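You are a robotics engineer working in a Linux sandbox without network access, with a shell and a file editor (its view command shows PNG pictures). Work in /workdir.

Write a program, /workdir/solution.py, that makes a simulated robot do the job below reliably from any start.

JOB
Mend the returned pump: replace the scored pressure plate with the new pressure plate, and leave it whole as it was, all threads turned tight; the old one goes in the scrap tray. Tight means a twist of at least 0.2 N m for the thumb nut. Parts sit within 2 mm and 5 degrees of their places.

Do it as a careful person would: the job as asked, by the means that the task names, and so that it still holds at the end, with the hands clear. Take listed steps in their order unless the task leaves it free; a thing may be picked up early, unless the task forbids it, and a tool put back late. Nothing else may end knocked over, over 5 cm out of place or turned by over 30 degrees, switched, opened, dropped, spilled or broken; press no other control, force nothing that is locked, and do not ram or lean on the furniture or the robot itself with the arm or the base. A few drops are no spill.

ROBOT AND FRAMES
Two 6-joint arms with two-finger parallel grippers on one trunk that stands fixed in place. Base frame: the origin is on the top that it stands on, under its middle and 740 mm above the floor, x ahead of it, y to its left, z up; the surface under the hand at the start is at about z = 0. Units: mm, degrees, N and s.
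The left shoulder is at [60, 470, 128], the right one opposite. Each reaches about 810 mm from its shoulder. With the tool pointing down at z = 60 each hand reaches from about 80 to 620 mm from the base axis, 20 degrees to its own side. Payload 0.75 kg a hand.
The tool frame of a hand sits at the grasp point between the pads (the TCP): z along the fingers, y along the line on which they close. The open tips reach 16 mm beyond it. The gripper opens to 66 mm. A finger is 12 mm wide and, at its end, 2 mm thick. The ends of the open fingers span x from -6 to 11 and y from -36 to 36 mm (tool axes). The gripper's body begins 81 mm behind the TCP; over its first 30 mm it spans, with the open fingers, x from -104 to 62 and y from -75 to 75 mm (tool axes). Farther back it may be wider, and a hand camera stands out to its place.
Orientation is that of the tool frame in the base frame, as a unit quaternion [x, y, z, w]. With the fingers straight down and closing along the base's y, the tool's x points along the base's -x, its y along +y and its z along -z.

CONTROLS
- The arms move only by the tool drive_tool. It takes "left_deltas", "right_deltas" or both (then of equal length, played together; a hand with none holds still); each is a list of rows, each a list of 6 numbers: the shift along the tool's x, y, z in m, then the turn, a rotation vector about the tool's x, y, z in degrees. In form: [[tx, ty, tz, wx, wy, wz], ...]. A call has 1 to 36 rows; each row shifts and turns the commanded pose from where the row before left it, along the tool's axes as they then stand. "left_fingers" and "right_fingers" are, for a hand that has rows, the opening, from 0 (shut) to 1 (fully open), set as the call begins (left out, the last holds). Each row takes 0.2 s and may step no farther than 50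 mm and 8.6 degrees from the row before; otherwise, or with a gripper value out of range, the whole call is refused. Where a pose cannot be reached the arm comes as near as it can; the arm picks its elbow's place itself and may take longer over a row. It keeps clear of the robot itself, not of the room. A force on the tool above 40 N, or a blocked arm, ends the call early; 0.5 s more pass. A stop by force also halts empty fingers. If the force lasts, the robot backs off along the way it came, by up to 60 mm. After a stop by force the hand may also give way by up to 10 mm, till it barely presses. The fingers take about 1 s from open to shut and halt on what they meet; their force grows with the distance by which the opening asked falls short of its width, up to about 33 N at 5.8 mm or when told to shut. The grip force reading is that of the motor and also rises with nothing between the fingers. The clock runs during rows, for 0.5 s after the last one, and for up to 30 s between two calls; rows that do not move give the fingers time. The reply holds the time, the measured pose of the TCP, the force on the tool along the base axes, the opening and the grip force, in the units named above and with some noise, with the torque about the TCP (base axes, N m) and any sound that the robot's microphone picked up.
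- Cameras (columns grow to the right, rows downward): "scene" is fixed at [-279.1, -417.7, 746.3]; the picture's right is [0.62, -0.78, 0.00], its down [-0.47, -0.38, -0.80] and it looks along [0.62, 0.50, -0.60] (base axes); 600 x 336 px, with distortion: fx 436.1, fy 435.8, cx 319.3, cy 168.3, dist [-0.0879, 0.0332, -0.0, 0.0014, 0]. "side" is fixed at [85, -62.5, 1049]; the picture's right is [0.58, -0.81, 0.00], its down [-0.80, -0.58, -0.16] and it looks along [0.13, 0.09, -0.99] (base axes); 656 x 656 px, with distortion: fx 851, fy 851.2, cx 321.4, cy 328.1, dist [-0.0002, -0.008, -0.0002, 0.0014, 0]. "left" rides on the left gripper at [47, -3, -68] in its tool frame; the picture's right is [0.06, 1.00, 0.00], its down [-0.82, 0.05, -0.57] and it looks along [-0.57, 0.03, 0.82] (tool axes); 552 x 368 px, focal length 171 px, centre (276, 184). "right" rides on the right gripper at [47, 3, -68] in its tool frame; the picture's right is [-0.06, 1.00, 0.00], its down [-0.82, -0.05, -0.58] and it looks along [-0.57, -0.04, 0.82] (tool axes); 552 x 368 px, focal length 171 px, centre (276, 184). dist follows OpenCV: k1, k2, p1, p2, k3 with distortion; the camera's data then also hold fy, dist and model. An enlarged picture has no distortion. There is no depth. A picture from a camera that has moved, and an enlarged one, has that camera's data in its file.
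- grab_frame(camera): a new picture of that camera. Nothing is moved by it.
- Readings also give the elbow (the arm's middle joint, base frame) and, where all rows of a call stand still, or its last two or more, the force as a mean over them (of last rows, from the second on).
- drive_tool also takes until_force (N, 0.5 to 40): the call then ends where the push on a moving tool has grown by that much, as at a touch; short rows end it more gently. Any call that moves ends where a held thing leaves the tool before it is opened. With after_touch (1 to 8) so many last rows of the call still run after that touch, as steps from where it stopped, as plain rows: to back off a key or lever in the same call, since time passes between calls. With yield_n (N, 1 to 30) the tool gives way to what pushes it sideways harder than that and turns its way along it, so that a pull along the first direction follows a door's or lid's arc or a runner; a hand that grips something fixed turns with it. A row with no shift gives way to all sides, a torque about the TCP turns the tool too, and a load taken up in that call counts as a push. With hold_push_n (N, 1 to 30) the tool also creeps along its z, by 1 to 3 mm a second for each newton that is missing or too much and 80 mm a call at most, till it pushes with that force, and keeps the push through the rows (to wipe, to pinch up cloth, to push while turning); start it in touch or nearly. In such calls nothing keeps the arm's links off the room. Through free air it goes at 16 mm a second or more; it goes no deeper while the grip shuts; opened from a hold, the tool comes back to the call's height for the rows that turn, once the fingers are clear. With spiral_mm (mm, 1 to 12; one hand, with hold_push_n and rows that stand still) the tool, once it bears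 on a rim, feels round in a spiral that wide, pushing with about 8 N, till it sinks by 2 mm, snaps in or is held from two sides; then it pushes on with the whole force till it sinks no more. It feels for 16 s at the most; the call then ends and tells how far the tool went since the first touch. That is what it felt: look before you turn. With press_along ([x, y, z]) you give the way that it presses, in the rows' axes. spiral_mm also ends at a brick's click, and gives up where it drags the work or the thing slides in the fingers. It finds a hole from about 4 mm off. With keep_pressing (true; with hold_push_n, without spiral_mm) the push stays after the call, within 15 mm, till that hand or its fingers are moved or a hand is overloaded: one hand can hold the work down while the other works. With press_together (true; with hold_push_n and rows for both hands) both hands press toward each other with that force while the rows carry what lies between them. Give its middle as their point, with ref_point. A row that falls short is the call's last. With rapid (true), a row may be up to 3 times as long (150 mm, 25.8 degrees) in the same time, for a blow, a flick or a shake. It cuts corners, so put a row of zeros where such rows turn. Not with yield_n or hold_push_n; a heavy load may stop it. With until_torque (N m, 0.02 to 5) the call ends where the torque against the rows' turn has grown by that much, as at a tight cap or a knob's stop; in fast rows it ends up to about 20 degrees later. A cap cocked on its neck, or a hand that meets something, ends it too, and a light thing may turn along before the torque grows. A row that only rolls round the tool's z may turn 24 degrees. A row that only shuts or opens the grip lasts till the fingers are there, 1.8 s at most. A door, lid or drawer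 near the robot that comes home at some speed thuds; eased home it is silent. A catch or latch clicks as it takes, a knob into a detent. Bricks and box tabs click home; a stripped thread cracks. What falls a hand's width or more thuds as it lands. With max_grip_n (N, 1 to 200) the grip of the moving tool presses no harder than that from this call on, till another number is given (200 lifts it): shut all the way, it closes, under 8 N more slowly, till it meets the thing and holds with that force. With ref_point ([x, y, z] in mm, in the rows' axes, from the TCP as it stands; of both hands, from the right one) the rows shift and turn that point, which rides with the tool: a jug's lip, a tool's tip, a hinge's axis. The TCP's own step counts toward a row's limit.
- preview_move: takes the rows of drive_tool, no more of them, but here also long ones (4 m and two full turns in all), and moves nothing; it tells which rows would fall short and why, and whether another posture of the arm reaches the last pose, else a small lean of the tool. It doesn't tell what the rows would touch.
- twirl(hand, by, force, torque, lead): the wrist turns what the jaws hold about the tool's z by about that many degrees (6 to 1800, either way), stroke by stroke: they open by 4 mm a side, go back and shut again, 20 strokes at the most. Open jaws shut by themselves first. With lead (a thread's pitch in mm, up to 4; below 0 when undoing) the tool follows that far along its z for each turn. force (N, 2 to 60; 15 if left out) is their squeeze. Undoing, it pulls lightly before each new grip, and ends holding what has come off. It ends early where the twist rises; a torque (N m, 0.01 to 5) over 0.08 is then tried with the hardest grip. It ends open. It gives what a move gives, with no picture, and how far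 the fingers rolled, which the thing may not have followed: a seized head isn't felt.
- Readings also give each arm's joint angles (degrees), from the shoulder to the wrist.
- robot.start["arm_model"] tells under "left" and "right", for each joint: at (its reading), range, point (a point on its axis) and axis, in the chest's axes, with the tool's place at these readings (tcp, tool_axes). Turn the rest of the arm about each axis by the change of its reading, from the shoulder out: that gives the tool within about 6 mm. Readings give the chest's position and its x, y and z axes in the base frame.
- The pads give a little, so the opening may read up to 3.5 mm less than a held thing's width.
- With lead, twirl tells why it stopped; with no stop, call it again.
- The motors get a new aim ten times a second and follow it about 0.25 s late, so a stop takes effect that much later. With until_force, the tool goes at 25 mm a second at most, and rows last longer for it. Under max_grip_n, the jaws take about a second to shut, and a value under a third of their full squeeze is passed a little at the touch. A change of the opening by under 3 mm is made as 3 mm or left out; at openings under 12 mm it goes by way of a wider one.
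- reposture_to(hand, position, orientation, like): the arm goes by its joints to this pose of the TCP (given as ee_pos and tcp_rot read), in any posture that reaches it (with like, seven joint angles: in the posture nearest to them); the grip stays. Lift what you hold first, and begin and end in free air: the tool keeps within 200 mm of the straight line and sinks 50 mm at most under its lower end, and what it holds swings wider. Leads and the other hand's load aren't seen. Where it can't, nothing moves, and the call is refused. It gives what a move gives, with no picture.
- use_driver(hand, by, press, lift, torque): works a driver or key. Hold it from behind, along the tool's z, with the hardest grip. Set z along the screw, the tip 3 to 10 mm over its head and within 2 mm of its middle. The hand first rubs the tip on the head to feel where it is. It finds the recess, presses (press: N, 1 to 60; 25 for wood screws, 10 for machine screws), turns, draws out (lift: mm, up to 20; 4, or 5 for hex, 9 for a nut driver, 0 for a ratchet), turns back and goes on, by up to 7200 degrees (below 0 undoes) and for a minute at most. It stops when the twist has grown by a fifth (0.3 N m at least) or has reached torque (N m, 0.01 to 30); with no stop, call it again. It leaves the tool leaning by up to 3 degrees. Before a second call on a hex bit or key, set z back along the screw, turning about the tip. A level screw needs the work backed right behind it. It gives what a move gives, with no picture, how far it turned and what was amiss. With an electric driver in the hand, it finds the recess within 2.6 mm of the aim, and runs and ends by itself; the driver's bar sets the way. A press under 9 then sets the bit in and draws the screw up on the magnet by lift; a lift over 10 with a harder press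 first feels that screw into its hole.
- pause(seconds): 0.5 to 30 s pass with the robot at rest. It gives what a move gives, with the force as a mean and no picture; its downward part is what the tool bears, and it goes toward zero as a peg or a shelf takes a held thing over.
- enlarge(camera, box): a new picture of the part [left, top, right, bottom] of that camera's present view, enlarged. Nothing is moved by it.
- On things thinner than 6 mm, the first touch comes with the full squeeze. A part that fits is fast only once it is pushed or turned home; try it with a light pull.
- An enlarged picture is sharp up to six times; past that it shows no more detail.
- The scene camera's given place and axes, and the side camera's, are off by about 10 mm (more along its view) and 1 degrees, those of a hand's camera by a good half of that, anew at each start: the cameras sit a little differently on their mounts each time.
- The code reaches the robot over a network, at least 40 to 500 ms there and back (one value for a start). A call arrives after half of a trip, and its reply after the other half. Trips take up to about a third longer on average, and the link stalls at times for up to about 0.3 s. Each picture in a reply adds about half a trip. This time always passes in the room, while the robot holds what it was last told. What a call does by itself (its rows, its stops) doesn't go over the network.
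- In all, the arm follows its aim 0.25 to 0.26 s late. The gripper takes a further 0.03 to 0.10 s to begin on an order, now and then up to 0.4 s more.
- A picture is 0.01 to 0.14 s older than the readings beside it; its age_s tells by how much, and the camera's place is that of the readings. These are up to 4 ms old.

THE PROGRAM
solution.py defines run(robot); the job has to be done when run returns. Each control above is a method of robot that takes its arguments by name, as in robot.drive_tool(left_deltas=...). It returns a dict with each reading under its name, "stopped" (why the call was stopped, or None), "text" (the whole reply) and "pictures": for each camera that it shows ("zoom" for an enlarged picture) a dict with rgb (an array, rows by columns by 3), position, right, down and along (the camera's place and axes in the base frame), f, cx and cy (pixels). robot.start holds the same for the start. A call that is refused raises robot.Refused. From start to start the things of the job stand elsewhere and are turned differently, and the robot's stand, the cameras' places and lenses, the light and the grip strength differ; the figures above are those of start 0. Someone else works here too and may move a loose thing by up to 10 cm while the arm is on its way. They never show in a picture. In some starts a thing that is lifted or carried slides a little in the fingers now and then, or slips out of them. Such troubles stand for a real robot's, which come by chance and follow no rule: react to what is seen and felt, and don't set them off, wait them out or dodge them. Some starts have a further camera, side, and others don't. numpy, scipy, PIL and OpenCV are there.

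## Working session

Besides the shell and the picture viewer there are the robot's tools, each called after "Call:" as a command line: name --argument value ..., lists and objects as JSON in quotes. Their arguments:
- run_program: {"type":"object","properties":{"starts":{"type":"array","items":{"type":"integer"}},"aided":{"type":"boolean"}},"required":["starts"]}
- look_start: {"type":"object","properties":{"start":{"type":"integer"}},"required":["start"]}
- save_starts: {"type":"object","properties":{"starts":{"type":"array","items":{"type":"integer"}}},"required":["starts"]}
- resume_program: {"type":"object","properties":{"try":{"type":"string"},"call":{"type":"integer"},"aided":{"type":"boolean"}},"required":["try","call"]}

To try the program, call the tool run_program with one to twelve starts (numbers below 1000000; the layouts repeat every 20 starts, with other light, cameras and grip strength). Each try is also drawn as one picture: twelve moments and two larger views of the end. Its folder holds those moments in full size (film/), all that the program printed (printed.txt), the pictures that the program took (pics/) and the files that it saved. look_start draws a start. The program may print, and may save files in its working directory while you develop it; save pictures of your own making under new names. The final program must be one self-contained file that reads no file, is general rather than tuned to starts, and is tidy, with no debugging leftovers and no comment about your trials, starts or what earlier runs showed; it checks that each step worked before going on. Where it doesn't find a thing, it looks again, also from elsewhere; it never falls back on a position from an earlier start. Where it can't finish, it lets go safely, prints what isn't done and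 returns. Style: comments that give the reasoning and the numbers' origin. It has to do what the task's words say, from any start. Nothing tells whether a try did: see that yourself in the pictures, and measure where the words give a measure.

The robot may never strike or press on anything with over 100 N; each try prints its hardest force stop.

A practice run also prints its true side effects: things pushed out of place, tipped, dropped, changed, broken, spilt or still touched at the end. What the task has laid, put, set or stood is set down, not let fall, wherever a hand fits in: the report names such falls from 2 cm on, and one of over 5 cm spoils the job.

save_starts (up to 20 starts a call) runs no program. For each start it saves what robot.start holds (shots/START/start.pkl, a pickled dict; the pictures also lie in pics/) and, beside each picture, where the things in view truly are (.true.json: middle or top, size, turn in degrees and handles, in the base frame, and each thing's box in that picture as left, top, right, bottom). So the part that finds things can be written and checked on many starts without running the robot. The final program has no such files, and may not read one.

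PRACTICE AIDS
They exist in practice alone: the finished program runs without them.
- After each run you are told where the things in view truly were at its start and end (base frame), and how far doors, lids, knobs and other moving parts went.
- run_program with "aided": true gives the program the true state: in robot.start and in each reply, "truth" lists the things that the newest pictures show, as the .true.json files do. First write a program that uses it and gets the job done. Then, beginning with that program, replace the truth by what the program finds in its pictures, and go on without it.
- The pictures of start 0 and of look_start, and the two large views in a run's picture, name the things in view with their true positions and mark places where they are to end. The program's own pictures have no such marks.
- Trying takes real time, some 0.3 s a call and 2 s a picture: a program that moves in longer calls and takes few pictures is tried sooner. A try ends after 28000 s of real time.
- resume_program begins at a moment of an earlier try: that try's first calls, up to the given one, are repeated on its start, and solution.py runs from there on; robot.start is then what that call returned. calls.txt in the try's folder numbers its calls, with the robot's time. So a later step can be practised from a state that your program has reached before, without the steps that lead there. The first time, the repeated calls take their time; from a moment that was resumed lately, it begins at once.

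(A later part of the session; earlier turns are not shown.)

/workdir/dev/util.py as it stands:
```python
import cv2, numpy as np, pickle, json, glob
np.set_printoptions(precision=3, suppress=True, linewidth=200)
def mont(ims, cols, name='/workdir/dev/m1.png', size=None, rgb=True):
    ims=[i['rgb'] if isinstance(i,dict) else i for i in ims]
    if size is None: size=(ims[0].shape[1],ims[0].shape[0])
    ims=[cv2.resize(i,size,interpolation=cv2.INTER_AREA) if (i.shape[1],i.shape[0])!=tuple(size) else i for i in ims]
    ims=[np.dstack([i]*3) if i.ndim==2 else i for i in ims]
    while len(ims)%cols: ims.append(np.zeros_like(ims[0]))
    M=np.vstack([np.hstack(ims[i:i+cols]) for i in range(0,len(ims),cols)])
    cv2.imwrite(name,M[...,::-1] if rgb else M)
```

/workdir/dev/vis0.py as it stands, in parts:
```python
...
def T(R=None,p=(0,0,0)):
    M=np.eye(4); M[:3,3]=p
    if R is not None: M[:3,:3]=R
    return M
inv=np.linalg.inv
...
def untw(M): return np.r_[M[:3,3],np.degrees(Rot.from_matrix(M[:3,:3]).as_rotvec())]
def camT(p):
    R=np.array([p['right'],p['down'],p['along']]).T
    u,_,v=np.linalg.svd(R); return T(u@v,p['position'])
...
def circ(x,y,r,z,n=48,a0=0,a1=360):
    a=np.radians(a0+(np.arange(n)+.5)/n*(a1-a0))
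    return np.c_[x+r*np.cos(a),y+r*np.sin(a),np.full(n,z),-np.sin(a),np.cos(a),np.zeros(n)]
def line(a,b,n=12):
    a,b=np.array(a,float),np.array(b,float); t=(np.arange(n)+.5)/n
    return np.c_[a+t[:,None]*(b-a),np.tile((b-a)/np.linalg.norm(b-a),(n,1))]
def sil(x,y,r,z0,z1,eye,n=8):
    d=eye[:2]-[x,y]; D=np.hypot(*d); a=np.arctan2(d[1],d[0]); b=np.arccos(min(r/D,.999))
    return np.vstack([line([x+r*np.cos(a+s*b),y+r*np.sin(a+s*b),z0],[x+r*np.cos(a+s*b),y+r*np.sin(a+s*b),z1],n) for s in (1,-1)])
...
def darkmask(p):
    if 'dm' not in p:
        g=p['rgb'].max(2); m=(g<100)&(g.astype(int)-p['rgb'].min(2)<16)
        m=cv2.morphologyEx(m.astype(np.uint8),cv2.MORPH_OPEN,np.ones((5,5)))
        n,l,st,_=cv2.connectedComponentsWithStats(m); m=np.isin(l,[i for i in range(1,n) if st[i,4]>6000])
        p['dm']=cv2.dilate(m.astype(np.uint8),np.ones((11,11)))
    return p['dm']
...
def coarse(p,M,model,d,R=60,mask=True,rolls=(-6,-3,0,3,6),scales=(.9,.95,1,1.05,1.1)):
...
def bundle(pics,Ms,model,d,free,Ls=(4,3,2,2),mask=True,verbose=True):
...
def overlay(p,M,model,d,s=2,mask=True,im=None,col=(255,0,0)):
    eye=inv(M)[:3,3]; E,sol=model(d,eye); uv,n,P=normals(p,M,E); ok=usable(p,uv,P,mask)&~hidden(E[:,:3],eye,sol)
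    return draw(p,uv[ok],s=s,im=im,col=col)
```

View /workdir/dev/m1.png

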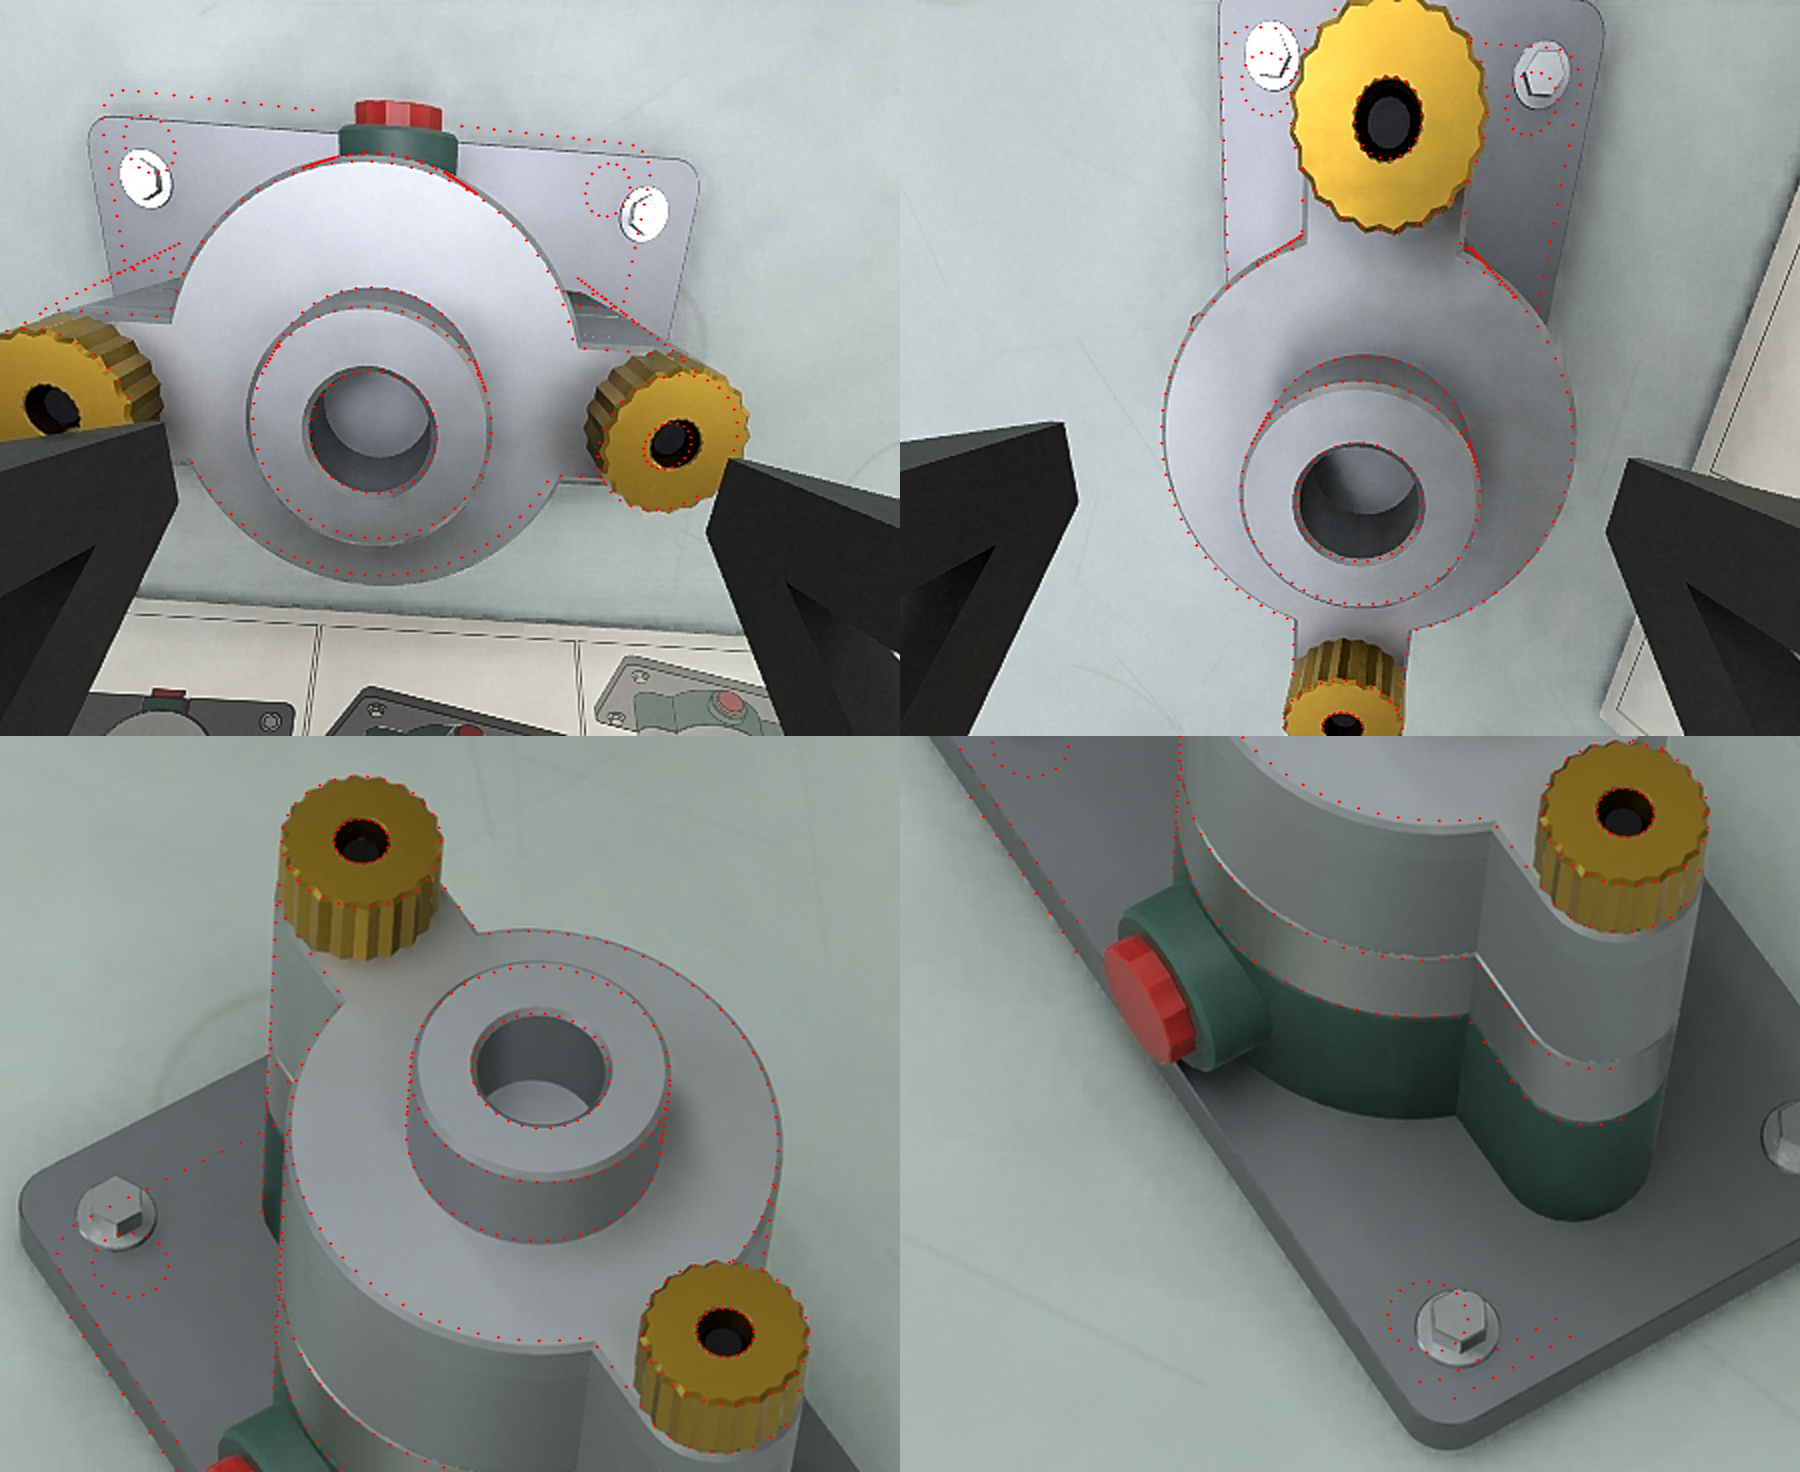

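```bash
cd /workdir; cat > solution.py <<'EOF'
import numpy as np, cv2, pickle, os, time
from scipy.spatial.transform import Rotation as Rot
np.set_printoptions(precision=2, suppress=True, linewidth=200)
DOWN = np.array([[-1.,0,0],[0,1,0],[0,0,-1]])
def run(robot):
    t0=time.time()
    st = {'r': robot.start}
    h='left'
    log=[]
    tr={t['name']:t for t in robot.start['truth']}
    P=np.array(tr['pump cover']['centre'])*[1,1,0]
    def pose():
        r=st['r']; return np.array(r[h+'_ee_pos']), Rot.from_quat(r[h+'_tcp_rot']).as_matrix()
    cmd=list(pose())
    def go(p,R,still=2,**kw):
        p=np.array(p,float)
        p0,R0=cmd
        rv=Rot.from_matrix(R0.T@R).as_rotvec()
        n=int(max(1,np.ceil(np.linalg.norm(p-p0)/25),np.ceil(np.degrees(np.linalg.norm(rv))/8)))
        rows=[];Rc=R0
        for i in range(n):
            rows.append(list(Rc.T@(p-p0)/n/1000)+list(np.degrees(rv)/n)); Rc=Rc@Rot.from_rotvec(rv/n).as_matrix()
        rows+= [[0]*6]*still
        r=robot.drive_tool(**{h+'_deltas':[[float(x) for x in q] for q in rows]},**kw); st['r']=r
        cmd[:]=[p,R]
        if r['stopped']: print(r['stopped'])
    def pic(name,boxes=()):
        d={'r':{k:v for k,v in st['r'].items() if k!='pictures'},'name':name,'pics':[],'P':P,'cmd':list(cmd),'tr':tr}
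        for b in boxes: d['pics'].append(robot.enlarge(camera=h,box=b)['pictures']['zoom'])
        log.append(d)
    def fixed(cam,X,size,name):
        p=robot.start['pictures'][cam]; d=X-p['position']; z=d@p['along']
        u=p['cx']+p['f']*(d@p['right'])/z; v=p['cy']+p['f']*(d@p['down'])/z; s=size*p['f']/z
        log.append({'name':name,'P':P,'tr':tr,'pics':[robot.enlarge(camera=cam,box=[int(u-s),int(v-s),int(u+s),int(v+s)])['pictures']['zoom']]})
    Rz=lambda a:Rot.from_euler('z',a,degrees=True).as_matrix()
    Ry=lambda a:Rot.from_euler('y',a,degrees=True).as_matrix()
    B=[[138,0,414,184]]
    go(P+[0,0,240],DOWN); pic('hi',B)
    for a in (60,0,-60,-120):
        go(P+[0,0,215],Rz(a)@DOWN); pic('roll%d'%a,B)
    B=[[138,30,414,214]]
    go(P+[0,0,200],DOWN)
    go(P+[0,0,165],DOWN); pic('mid',B)
    go(P+[-40,0,160],Ry(-25)@DOWN); pic('tilt',B)
    go([190,280,200],DOWN); go([190,280,150],Rz(-90)@DOWN);pic('far',[[0,0,552,368]])
    go([200,280,70],Rz(-30)@DOWN)
    for w in (1,0.6,0.25):
        go([200,280,70],Rz(-30)@DOWN,5,left_fingers=w); pic('w%.2f'%w,[[0,0,552,368],[166,100,386,247]])
    fixed('side',P+[0,0,60],100,'fpump'); fixed('scene',P+[0,0,60],90,'fpump')
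    fixed('side',np.array(tr['new pressure plate']['centre']),60,'fplate')
    pickle.dump(log,open('log.pkl','wb'))
    pickle.dump(robot.start['arm_model'],open('arm.pkl','wb'))
    print(time.time()-t0)
EOF
```

```text
(no output)
```

Call:
run_program --starts '[2,8,9,11,14,16]' --aided true

```text
start 2: the program ran to its end; ended at 37 s after 31 calls; force stops 0; side effects: none; picture: runs/004_start2/film.png
truly, at the start (base frame, mm): new pressure plate middle [188.0, -16.0, 15.0], turned 76.0 degrees; pump cover middle [315.0, 100.0, 97.0], turned -90.0 degrees; thumb nut middle [315.0, 152.0, 115.0], turned -90.0 degrees; thumb nut middle [315.0, 48.0, 115.0], turned -90.0 degrees; scrap top [370.0, -190.0, 4.0], turned -90.0 degrees; scrap tray middle [370.0, -190.0, 14.0], turned -90.0 degrees; leaflet middle [562.0, 173.0, 133.0], turned -93.0 degrees
truly, at the end (base frame, mm): new pressure plate middle [188.0, -16.0, 15.0], turned 76.0 degrees; pump cover middle [315.0, 100.0, 97.0], turned -90.0 degrees; thumb nut middle [315.0, 152.0, 115.0], turned -90.0 degrees; thumb nut middle [315.0, 48.0, 115.0], turned -90.0 degrees; scrap top [370.0, -190.0, 4.0], turned -90.0 degrees; scrap tray middle [370.0, -190.0, 14.0], turned -90.0 degrees; leaflet middle [562.0, 173.0, 133.0], turned -93.0 degrees
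48.430057764053345

start 8: the program ran to its end; ended at 40 s after 31 calls; force stops 0; side effects: none; picture: runs/004_start8/film.png
truly, at the start (base frame, mm): new pressure plate middle [119.0, 120.0, 15.0], turned 159.0 degrees; pump cover middle [265.0, 150.0, 97.0], turned -90.0 degrees; thumb nut middle [265.0, 202.0, 115.0], turned -90.0 degrees; thumb nut middle [265.0, 98.0, 115.0], turned -90.0 degrees; scrap top [273.0, -62.0, 4.0], turned -70.0 degrees; leaflet middle [562.0, 111.0, 133.0], turned -100.0 degrees; low stacking crate middle [610.0, 640.0, 55.0], turned -90.0 degrees; low stacking crate middle [610.0, -340.0, 55.0], turned -91.0 degrees
truly, at the end (base frame, mm): new pressure plate middle [119.0, 120.0, 15.0], turned 159.0 degrees; pump cover middle [265.0, 150.0, 97.0], turned -90.0 degrees; thumb nut middle [265.0, 202.0, 115.0], turned -90.0 degrees; thumb nut middle [265.0, 98.0, 115.0], turned -90.0 degrees; scrap top [273.0, -62.0, 4.0], turned -70.0 degrees; scrap tray middle [273.0, -62.0, 14.0], turned -70.0 degrees; leaflet middle [562.0, 111.0, 133.0], turned -100.0 degrees; low stacking crate middle [610.0, -340.0, 55.0], turned -91.0 degrees
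47.72517800331116

start 9: the program ran to its end; ended at 38 s after 31 calls; force stops 0; side effects: none; picture: runs/004_start9/film.png
truly, at the start (base frame, mm): new pressure plate middle [98.0, 124.0, 15.0], turned 119.0 degrees; pump cover middle [315.0, 150.0, 97.0], turned -90.0 degrees; thumb nut middle [315.0, 202.0, 115.0], turned -90.0 degrees; thumb nut middle [315.0, 98.0, 115.0], turned -90.0 degrees; scrap top [370.0, -140.0, 4.0], turned -90.0 degrees
truly, at the end (base frame, mm): new pressure plate middle [98.0, 124.0, 15.0], turned 119.0 degrees; pump cover middle [315.0, 150.0, 97.0], turned -90.0 degrees; thumb nut middle [315.0, 202.0, 115.0], turned -90.0 degrees; thumb nut middle [315.0, 98.0, 115.0], turned -90.0 degrees; scrap top [370.0, -140.0, 4.0], turned -90.0 degrees; leaflet middle [610.0, 97.0, 133.0], turned -98.0 degrees
45.71443796157837

start 11: the program ran to its end; ended at 36 s after 31 calls; force stops 0; side effects: none; picture: runs/004_start11/film.png
truly, at the start (base frame, mm): new pressure plate middle [140.0, 16.0, 15.0], turned -127.0 degrees; pump cover middle [215.0, 150.0, 97.0], turned -90.0 degrees; thumb nut middle [215.0, 202.0, 115.0], turned -90.0 degrees; thumb nut middle [215.0, 98.0, 115.0], turned -90.0 degrees; scrap top [270.0, -140.0, 4.0], turned -90.0 degrees; leaflet middle [501.0, 148.0, 133.0], turned -98.0 degrees; low stacking crate middle [560.0, -340.0, 55.0], turned -91.0 degrees
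truly, at the end (base frame, mm): new pressure plate middle [140.0, 16.0, 15.0], turned -127.0 degrees; pump cover middle [215.0, 150.0, 97.0], turned -90.0 degrees; thumb nut middle [215.0, 202.0, 115.0], turned -90.0 degrees; thumb nut middle [215.0, 98.0, 115.0], turned -90.0 degrees; scrap top [270.0, -140.0, 4.0], turned -90.0 degrees; leaflet middle [501.0, 148.0, 133.0], turned -98.0 degrees; low stacking crate middle [560.0, -340.0, 55.0], turned -91.0 degrees; scrap tray middle [270.0, -140.0, 14.0], turned -90.0 degrees
48.262521505355835

start 14: the program ran to its end; ended at 40 s after 31 calls; force stops 0; side effects: none; picture: runs/004_start14/film.png
truly, at the start (base frame, mm): new pressure plate middle [125.0, 169.0, 15.0], turned -122.0 degrees; pump cover middle [315.0, 150.0, 97.0], turned -90.0 degrees; thumb nut middle [315.0, 202.0, 115.0], turned -90.0 degrees; thumb nut middle [315.0, 98.0, 115.0], turned -90.0 degrees; scrap top [370.0, -140.0, 4.0], turned -90.0 degrees; leaflet middle [597.0, 136.0, 133.0], turned -78.0 degrees
truly, at the end (base frame, mm): new pressure plate middle [125.0, 169.0, 15.0], turned -122.0 degrees; pump cover middle [315.0, 150.0, 97.0], turned -90.0 degrees; thumb nut middle [315.0, 202.0, 115.0], turned -90.0 degrees; thumb nut middle [315.0, 98.0, 115.0], turned -90.0 degrees; scrap top [370.0, -140.0, 4.0], turned -90.0 degrees; leaflet middle [597.0, 136.0, 133.0], turned -78.0 degrees
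52.133827447891235

start 16: the program ran to its end; ended at 41 s after 31 calls; force stops 0; side effects: none; picture: runs/004_start16/film.png
truly, at the start (base frame, mm): new pressure plate middle [131.0, -6.0, 15.0], turned -44.0 degrees; pump cover middle [315.0, 150.0, 97.0], turned -90.0 degrees; thumb nut middle [315.0, 202.0, 115.0], turned -90.0 degrees; thumb nut middle [315.0, 98.0, 115.0], turned -90.0 degrees; scrap top [370.0, -140.0, 4.0], turned -90.0 degrees; leaflet middle [573.0, 127.0, 133.0], turned -81.0 degrees
truly, at the end (base frame, mm): new pressure plate middle [131.0, -6.0, 15.0], turned -44.0 degrees; pump cover middle [315.0, 150.0, 97.0], turned -90.0 degrees; thumb nut middle [315.0, 202.0, 115.0], turned -90.0 degrees; thumb nut middle [315.0, 98.0, 115.0], turned -90.0 degrees; scrap top [370.0, -140.0, 4.0], turned -90.0 degrees; leaflet middle [573.0, 127.0, 133.0], turned -81.0 degrees
51.56325387954712
```

```bash
ls /workdir/runs
```

```text
002_start14
003_start0
004_start11
004_start14
004_start16
004_start2
004_start8
004_start9
```

```bash
cd /workdir/dev; cat > pm0.py <<'EOF'
from vis0 import *
def outline(R,r,z,n=30):
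    a=np.degrees(np.arcsin(r/R)); y0=np.sqrt(R*R-r*r)
    return np.vstack([circ(0,0,R,z,n,-90+a,90-a),circ(0,0,R,z,n,90+a,270-a),circ(0,52,r,z,12,0,180),circ(0,-52,r,z,12,180,360)]+[line([sx*r,sy*y0,z],[sx*r,sy*52,z],4) for sx in (1,-1) for sy in (1,-1)])
def rrect(a,b,r,z):
    return np.vstack([line([s*a,-b+r,z],[s*a,b-r,z],30) for s in (1,-1)]+[line([-a+r,s*b,z],[a-r,s*b,z],20) for s in (1,-1)]+[circ(sx*(a-r),sy*(b-r),r,z,4,a0,a0+90) for sx,sy,a0 in ((1,1,0),(-1,1,90),(-1,-1,180),(1,-1,270))])
D0=dict(a=45,b=85,cr=8,bz=10,bx=33,by=72,wr=7,wz=11.5,R=38.2,er=13,gz=48,cz=107,br=20,bore=10,nr=12.3,nb=4.2,tz=127,nz=123,jz=66,ch=1,ch2=1,ch3=.8)
def facing(E,eye):
    out=np.c_[E[:,4],-E[:,3]]; out*=np.sign((out*E[:,:2]).sum(1))[:,None]
    return ((eye[:2]-E[:,:2])*out).sum(1)/(eye[2]-E[:,2])
def kill(E,m):
    E=E.copy(); E[m,:3]=[0,0,50]; return E
def pump(d,eye):
    g=type('o',(),d)
    lo=rrect(g.a,g.b,g.cr,0)
    E=[rrect(g.a,g.b,g.cr,g.bz),kill(lo,facing(lo,eye)<.3),outline(g.R,g.er,g.gz),outline(g.R,g.er,g.jz),outline(g.R,g.er,g.cz-g.ch),outline(g.R-g.ch,g.er-g.ch,g.cz),
       circ(0,0,g.br,g.tz-g.ch2),circ(0,0,g.br-g.ch2,g.tz),circ(0,0,g.br,g.cz),circ(0,0,g.bore+g.ch3,g.tz,30)]
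    E+=[circ(sx*g.bx,sy*g.by,g.wr,g.wz,16) for sx in (1,-1) for sy in (1,-1)]
    E+=[sil(0,0,g.R,10,105,eye,20),sil(0,0,g.br,108,126,eye)]
    for s in (1,-1): E+=[circ(0,52*s,g.nb,g.nz,30),sil(0,52*s,g.er,10,105,eye,20)]
    sol=[(0,0,g.R,g.bz,g.cz-g.ch),(0,0,g.R-g.ch,g.bz,g.cz),(0,0,g.br,g.cz,g.tz-g.ch2)]+[(0,s*y,g.er,g.bz,g.cz-g.ch) for s in (1,-1) for y in (36,41,46,52)]+[(0,s*52,g.nr,g.cz,g.nz) for s in (1,-1)]+[(-45,0,15,15,42)]
    E=np.vstack(E)
    return E,sol
EOF
cat > t1.py <<'EOF'
from pm0 import *
L=[]
for s in (2,8,9,11,14,16):
    L+=[dict(d,s=s) for d in pickle.load(open(f'../runs/004_start{s}/log.pkl','rb')) if d['name'][0] in 'hrmt' or d['name']=='fpump']
pics=[d['pics'][0] for d in L]
Ms=[inv(camT(p))@T(None,d['P']) for p,d in zip(pics,L)]
Ms=[coarse(p,M,pump,D0,R=90,**(dict(rolls=[0],scales=[.98,1,1.02]) if d['name']=='fpump' else {})) for p,M,d in zip(pics,Ms,L)]
Ms,d=bundle(pics,Ms,pump,D0,[],(12,10,8,6))
Ms,d=bundle(pics,Ms,pump,d,['a','b','bx','by'],(10,8,6,4))
Ms,d=bundle(pics,Ms,pump,d,[k for k in D0 if k not in ('jz','nr')],(4,3,2,2))
pickle.dump((L,Ms,d),open('t1.pkl','wb'))
mont([overlay(pics[k],Ms[k],pump,d)[:736,100:1000] for k in (5,6,7,16)],2)
EOF
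rm m1.png; time python3 t1.py
```

```text
med [0.54 0.43 0.63 0.75 0.56 0.87 0.51 0.67 0.62 0.54 0.62 0.61 0.54 0.39 0.7  0.53 0.67 0.53 0.61 0.81 0.63 0.71 0.42 0.74 0.44 0.72 0.52 0.58 0.68 0.57 0.46 0.41 0.74 0.72 0.62 0.5  0.61 0.46 0.67
 0.81 0.43 0.58 0.49 0.62 0.31 0.39 0.54 0.41 0.5  0.48 0.56 0.68 0.68 0.49]

med [0.41 0.28 0.45 0.4  0.3  0.62 0.39 0.35 0.43 0.41 0.37 0.44 0.36 0.26 0.6  0.51 0.43 0.47 0.47 0.72 0.54 0.38 0.31 0.67 0.38 0.43 0.36 0.44 0.6  0.46 0.36 0.32 0.56 0.51 0.31 0.38 0.57 0.4  0.64
 0.74 0.26 0.61 0.46 0.59 0.26 0.32 0.24 0.36 0.36 0.27 0.5  0.56 0.36 0.38]
a=47.44(0.01), b=84.63(0.01), bx=33.85(0.01), by=69.85(0.01)
med [0.15 0.16 0.17 0.19 0.17 0.18 0.13 0.13 0.16 0.17 0.14 0.19 0.16 0.12 0.2  0.17 0.14 0.19 0.28 0.47 0.28 0.23 0.18 0.48 0.19 0.14 0.21 0.29 0.49 0.27 0.24 0.2  0.18 0.21 0.12 0.17 0.46 0.22 0.45
 0.44 0.18 0.25 0.23 0.12 0.17 0.12 0.14 0.1  0.18 0.18 0.11 0.18 0.14 0.17]
a=47.43(0.01), b=84.45(0.01), cr=7.67(0.04), bz=11.09(0.04), bx=34.00(0.01), by=69.93(0.01), wr=6.64(0.00), wz=12.12(0.04), R=37.96(0.00), er=13.16(0.00), gz=45.45(0.04), cz=107.52(0.02), br=19.99(0.00), bore=10.04(6.71), nb=4.25(0.00), tz=127.50(0.03), nz=123.11(0.03), ch=0.00(0.00), ch2=1.01(0.00), ch3=0.84(6.71)
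real	1m30.035s
user	1m29.035s
sys	0m1.181s
```

View /workdir/dev/m1.png

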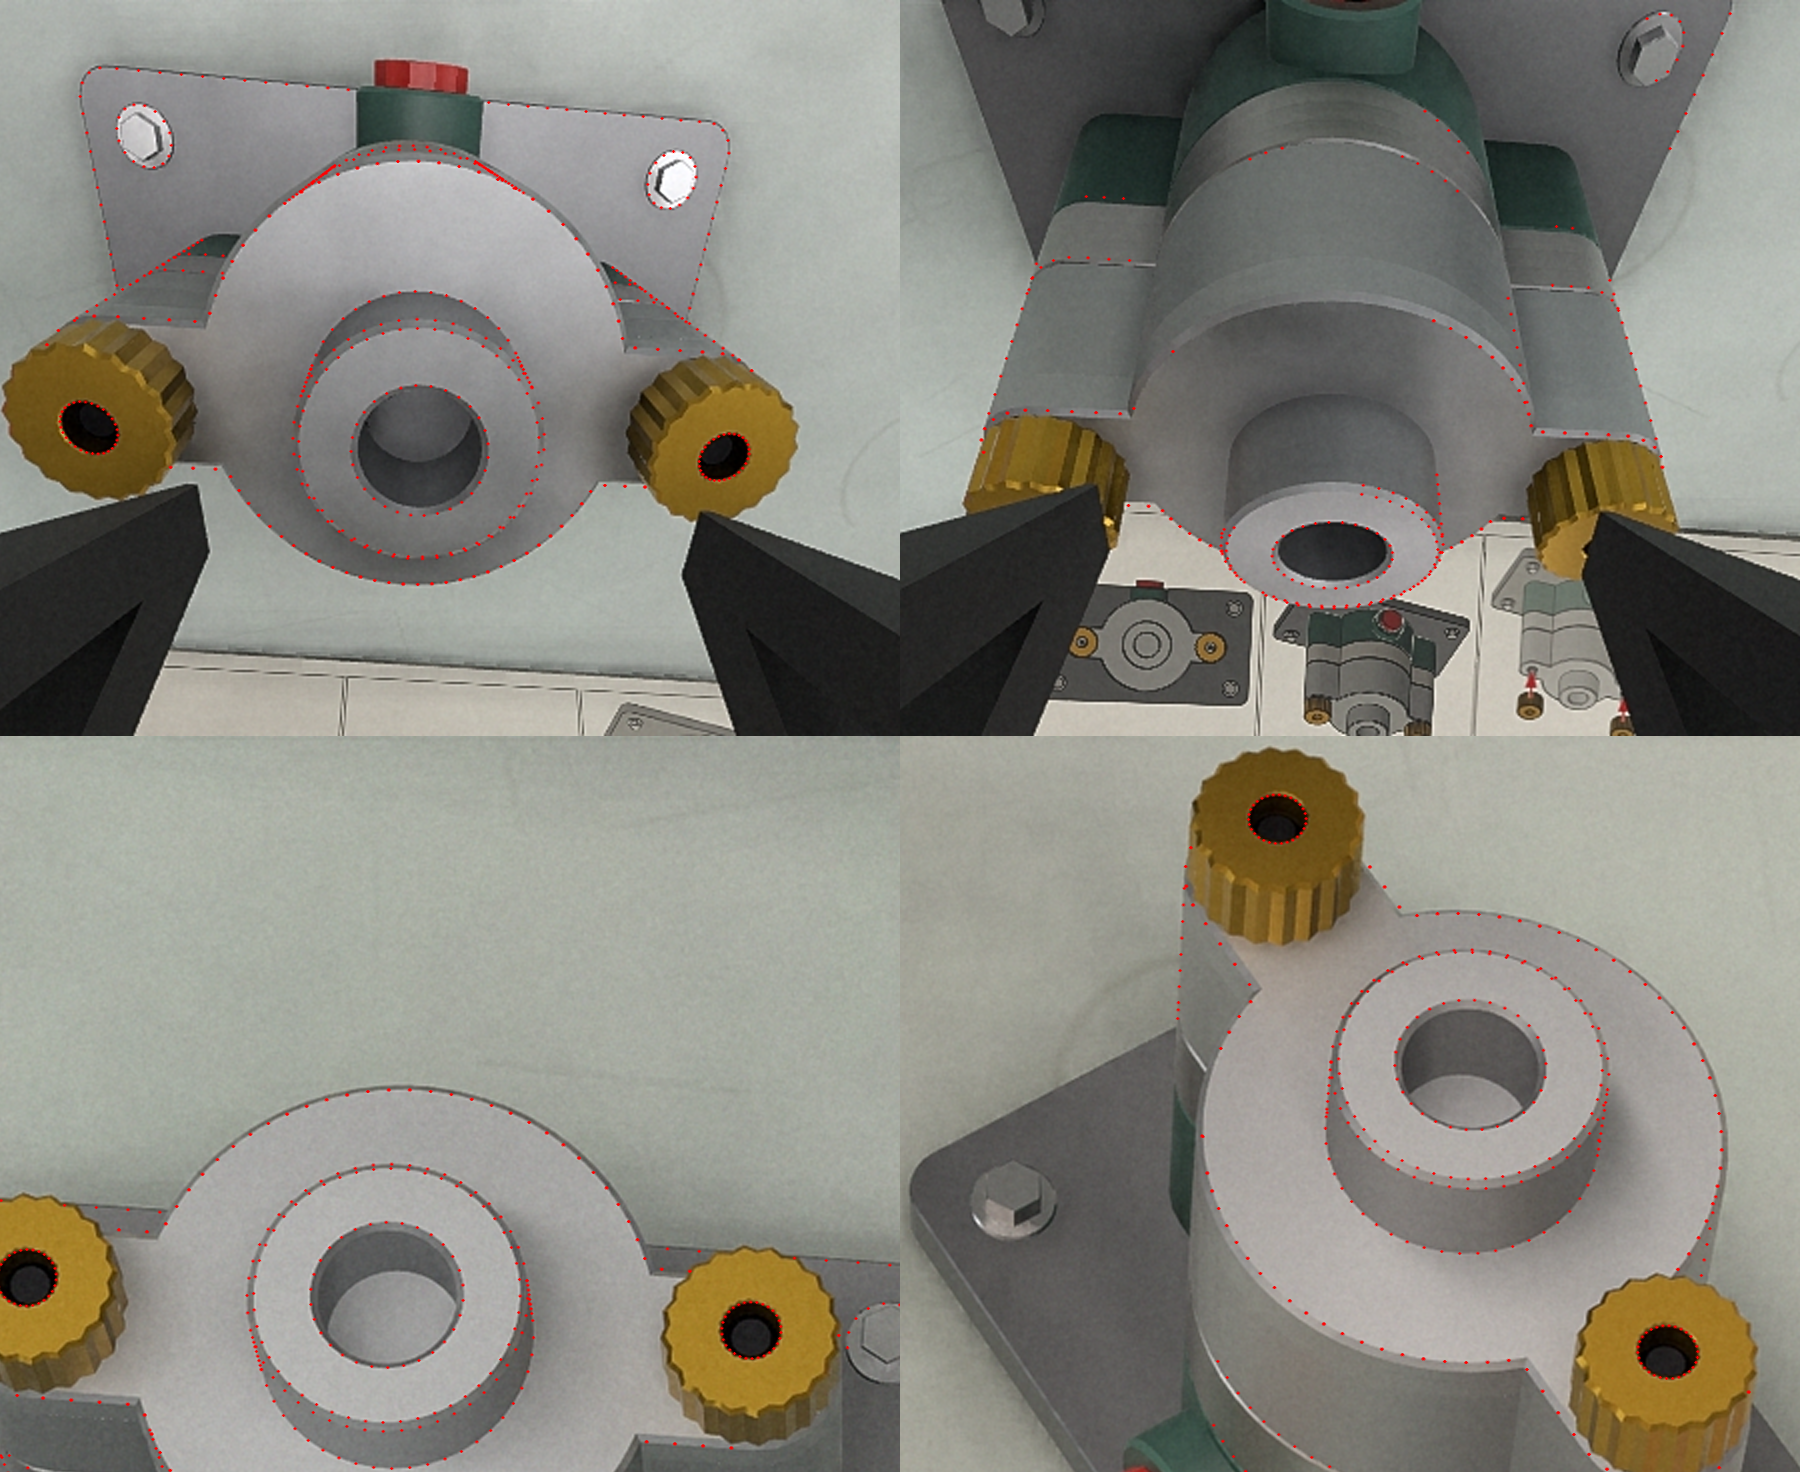

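```bash
cd /workdir/dev; sed -i "s/        p\['dm'\]=cv2.dilate(m.astype(np.uint8),np.ones((11,11)))/        if p['position'][2]>600: m[:]=0\n        m[:max(0,int(p['cy']-55*p['f']\/171.4))]=0\n        p['dm']=cv2.dilate(m.astype(np.uint8),np.ones((11,11)))/" vis0.py; cat > t2.py <<'EOF'
from pm0 import *
L,Ms,d=pickle.load(open('t1.pkl','rb'))
for l in L: l['pics'][0].pop('dm',None)
k=[i for i,l in enumerate(L) if l['name'] in('fpump','tilt','mid')]
d.update(R=38.5,ch=1,cz=107,tz=127,gz=48,er=13,bz=10,wz=11.5,bore=10,ch3=.8)
pics=[L[i]['pics'][0] for i in k]; M=[Ms[i] for i in k]
M,d=bundle(pics,M,pump,d,[],(3,2),verbose=False)
M,d=bundle(pics,M,pump,d,[k for k in D0 if k not in ('jz','nr','bore','ch')],(3,2,2,1.5))
M,d=bundle(pics,M,pump,d,[k for k in D0 if k not in ('jz','nr','bore')],(1.5,1.5))
Ms,d=bundle([l['pics'][0] for l in L],Ms,pump,d,[],(4,3,2,2))
pickle.dump((L,Ms,d),open('t2.pkl','wb'))
for l,M in zip(L,Ms):
    p=l['pics'][0]; tru=T(None,l['P'])@inv(M); rd=camT(p)
    print(l['s'],l['name'].ljust(9),(tru[:3,3]-rd[:3,3]).round(1),untw(tru@inv(rd))[3:].round(2), l.get('r',{}).get('left_joint angles'))
l=pickle.load(open(f'../runs/004_start2/log.pkl','rb'))
mont([d['pics'][j] for j in (0,1) for d in l if d['name'][0]=='w'],3)
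EOF
rm m1.png; time python3 t2.py
```

```text
med [0.14 0.12 0.1  0.16 0.13 0.11 0.13 0.16 0.41 0.16 0.14 0.13 0.19 0.16 0.13 0.11 0.17 0.15 0.14 0.14 0.12 0.13 0.1  0.15]
a=47.48(0.01), b=84.48(0.01), cr=7.71(0.05), bz=10.73(0.03), bx=33.96(0.01), by=69.92(0.01), wr=6.63(0.01), wz=11.77(0.03), R=38.95(0.01), er=13.16(0.01), gz=46.85(0.02), cz=107.40(0.02), br=19.98(0.00), nb=4.23(0.01), tz=127.32(0.02), nz=122.86(0.03), ch2=1.00(0.01), ch3=0.89(0.01)
med [0.13 0.11 0.1  0.16 0.13 0.11 0.13 0.17 0.4  0.15 0.14 0.13 0.18 0.15 0.13 0.12 0.18 0.15 0.14 0.13 0.12 0.13 0.1  0.15]
a=47.47(0.01), b=84.47(0.01), cr=7.76(0.05), bz=10.76(0.03), bx=33.96(0.01), by=69.91(0.01), wr=6.63(0.01), wz=11.78(0.03), R=38.95(0.01), er=13.15(0.01), gz=46.87(0.02), cz=107.42(0.02), br=19.98(0.00), nb=4.23(0.01), tz=127.33(0.02), nz=122.86(0.03), ch=1.01(0.00), ch2=1.00(0.01), ch3=0.89(0.01)
med [0.14 0.16 0.14 0.18 0.18 0.14 0.12 0.11 0.17 0.13 0.16 0.13 0.17 0.19 0.14 0.12 0.13 0.18 0.24 0.54 0.19 0.23 0.25 0.5  0.16 0.14 0.14 0.23 0.45 0.19 0.26 0.27 0.19 0.16 0.13 0.12 0.62 0.24 0.34
 0.49 0.24 0.17 0.15 0.14 0.14 0.14 0.16 0.12 0.2  0.21 0.12 0.13 0.1  0.14]

2 hi        [ 4.6 -1.8 -4.6] [ 2.91 -0.96  1.54] [55.5, 18.7, 0.0, 61.8, -0.1, 99.8, 55.4]
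2 roll60    [ 5.1 -1.1 -6.3] [ 2.76 -1.01  1.27] [55.5, 18.8, 0.0, 67.7, 0.1, 94.2, 115.0]
2 roll0     [ 4.4 -1.6 -4.6] [ 2.99 -1.05  1.29] [55.5, 18.7, 0.0, 67.9, -0.1, 94.0, 55.6]
2 roll-60   [ 3.7 -1.1 -2.2] [ 2.99 -1.13  1.22] [55.5, 18.7, 0.0, 67.7, -0.2, 94.2, -4.2]
2 roll-120  [ 3.8 -0.5 -1. ] [ 2.99 -1.28  1.3 ] [55.5, 18.7, 0.0, 67.7, -0.2, 94.2, -64.1]
2 mid       [ 4.3 -1.4 -4.7] [ 2.97 -1.07  0.85] [55.5, 18.7, 0.0, 76.6, -0.1, 85.1, 55.2]
2 tilt      [ 7.7 -2.  -3. ] [ 1.6  -1.88  1.02] [70.5, 9.1, 0.0, 96.2, -25.2, 68.7, 78.4]
2 fpump     [ 1.8 -3.3 -1.2] [-1.01 -0.29 -0.19] None
2 fpump     [ 0.8 -4.1 -8.6] [ 0.02 -0.92  0.54] None
8 hi        [ 0.9 -0.9 -6.6] [ 0.16 -1.56  0.53] [57.3, 3.8, 0.0, 83.4, -0.3, 93.3, 57.2]
8 roll60    [-4.7  0.3 -5.6] [-0.29 -0.95  0.45] [57.4, 4.1, 0.0, 87.3, -0.6, 88.8, 117.3]
8 roll0     [ 0.8 -1.  -6.7] [ 0.2  -1.55  0.45] [57.4, 4.1, 0.0, 87.5, -0.6, 88.5, 57.8]
8 roll-60   [ 2.9 -6.  -6.4] [-0.15 -2.12  0.37] [57.4, 4.1, 0.0, 87.5, -0.5, 88.6, -2.3]
8 roll-120  [ -0.8 -10.8  -5.2] [-0.73 -2.25  0.45] [57.4, 4.1, 0.0, 87.6, -0.5, 88.4, -62.3]
8 mid       [ 0.9 -0.6 -6.4] [ 0.16 -1.55  0.32] [57.5, 5.0, 0.0, 95.6, -0.5, 79.7, 57.4]
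8 tilt      [ 0.5 -1.4 -3.5] [-0.59 -1.09 -0.25] [75.8, -2.1, 0.0, 110.4, -26.7, 68.4, 84.9]
8 fpump     [ 2.8  1.  -7.7] [-0.72  0.28  0.14] None
8 fpump     [-10.7  -2.3  -5.6] [0.84 0.01 0.21] None
9 hi        [-6.4  0.6 -7.7] [-2.41 -0.34 -4.21] [51.2, 10.0, 0.0, 75.1, -0.1, 95.7, 51.2]
9 roll60    [ 3.3 -2.3 -2.7] [-2.42  4.58 -5.1 ] [51.4, 10.0, 0.0, 79.5, -0.1, 90.6, 111.5]
9 roll0     [-6.4  0.3 -7.2] [-2.35 -0.38 -4.1 ] [51.6, 10.0, 0.0, 79.6, -0.3, 90.5, 52.2]
9 roll-60   [-2.4 -0.1 -9.4] [-2.94 -0.42 -4.15] [51.6, 10.0, 0.0, 79.8, -0.2, 90.5, -8.3]
9 roll-120  [-1.3 -4.4 -9.3] [-3.13 -0.1  -4.09] [51.5, 10.0, 0.0, 80.1, -0.3, 90.2, -68.3]
9 mid       [-2.9 -1.3 -5.4] [-2.09  1.1  -3.05] [51.5, 10.0, 0.0, 88.5, -0.1, 81.1, 51.5]
9 tilt      [-6.3 -0.1 -7.6] [-0.25  0.54 -3.91] [67.8, 0.7, 0.0, 106.8, -25.3, 65.7, 76.9]
9 fpump     [-4.7 -0.7 -7.2] [-0.17 -0.01 -0.11] None
9 fpump     [-1.  -2.1  0.9] [-0.12 -0.02 -0.49] None
11 hi        [-2.1 -0.4  0.7] [-1.01 -0.92 -1.68] [64.0, -0.8, 0.0, 89.0, -0.1, 92.4, 63.9]
11 roll60    [ 1.1 -1.4  3. ] [-0.7   1.47 -1.98] [64.2, -0.7, 0.0, 92.9, -0.3, 87.7, 123.7]
11 roll0     [-2.3 -0.4  0.6] [-1.01 -0.96 -1.72] [64.2, -0.7, 0.0, 93.0, -0.3, 87.7, 64.7]
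11 roll-60   [ 0.3 -2.9  0.5] [-1.2  -0.59 -1.77] [64.3, -0.6, 0.0, 93.1, -0.3, 87.5, 4.4]
11 roll-120  [-1.  -6.6  1.6] [-0.84 -0.39 -1.73] [64.3, -0.6, 0.0, 93.1, -0.4, 87.6, -55.5]
11 mid       [-2.4 -0.6  0.8] [-1.01 -0.99 -1.78] [64.3, 0.4, 0.0, 101.0, -0.4, 78.6, 64.2]
11 tilt      [-4.4 -1.1  1.7] [-0.46 -0.71 -2.11] [84.5, -3.8, 0.0, 111.7, -26.4, 72.1, 92.5]
11 fpump     [ 3.4  1.3 -1.3] [-0.01 -0.41  0.36] None
11 fpump     [-6.6  3.5  5.8] [ 0.26  0.61 -0.23] None
14 hi        [ 1.7 -6.1 -4.9] [-2.47  1.63  0.47] [51.6, 9.6, 0.0, 75.7, -0.2, 94.9, 51.3]
14 roll60    [-2.7 -8.4 -6.2] [-2.25 -1.66  0.97] [51.6, 9.8, 0.0, 79.6, -0.2, 90.5, 111.4]
14 roll0     [-6.7 -7.  -7.9] [-2.32 -0.94  0.86] [51.6, 9.9, 0.0, 79.7, -0.3, 90.4, 51.9]
14 roll-60   [ 3.8 -4.4 -5.9] [-1.38  3.61  2.37] [51.6, 9.9, 0.0, 79.9, -0.4, 90.4, -8.0]
14 roll-120  [-5.6  1.9 -8.3] [-1.74 -1.31  0.89] [51.6, 9.9, 0.0, 79.9, -0.4, 90.4, -68.6]
14 mid       [-8.1 -6.8 -8.4] [-2.24 -1.45  0.97] [51.6, 10.6, 0.0, 87.9, -0.4, 81.4, 51.3]
14 tilt      [-8.5 -7.1 -8.5] [-2.67 -0.44 -0.4 ] [67.8, 0.9, 0.0, 106.9, -25.8, 65.3, 77.1]
14 fpump     [ 3.5  0.3 -2.7] [-0.14 -0.39  0.47] None
14 fpump     [-10.8   2.6   5.8] [ 0.17 -0.2   0.31] None
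16 hi        [10.   5.1  2.9] [1.25 2.9  2.53] [51.3, 9.7, 0.0, 75.2, -0.1, 95.6, 51.5]
16 roll60    [8.5 9.  1.1] [0.71 3.27 2.62] [51.4, 9.8, 0.0, 79.9, -0.1, 90.3, 111.2]
16 roll0     [9.8 4.9 2.8] [1.19 2.85 2.63] [51.5, 9.8, 0.0, 79.9, -0.1, 90.5, 51.6]
16 roll-60   [6.7 1.8 2.2] [1.17 2.22 2.59] [51.5, 9.8, 0.0, 79.9, -0.2, 90.5, -8.1]
16 roll-120  [2.5 2.9 0.2] [0.61 1.98 2.66] [51.5, 9.8, 0.0, 79.9, -0.3, 90.5, -68.4]
16 mid       [9.4 4.1 2.6] [1.24 2.83 2.8 ] [51.5, 10.2, 0.0, 88.1, -0.3, 81.4, 51.4]
16 tilt      [11.1  5.1  2.5] [0.65 2.07 4.05] [67.7, 0.7, 0.0, 106.8, -25.6, 65.7, 77.2]
16 fpump     [-1.8  1.7 -9.2] [ 0.1  -0.26  0.64] None
16 fpump     [ -0.4 -15.9  -3.6] [-0.11 -0.04 -0.14] None
real	0m38.095s
user	0m38.111s
sys	0m0.464s
```

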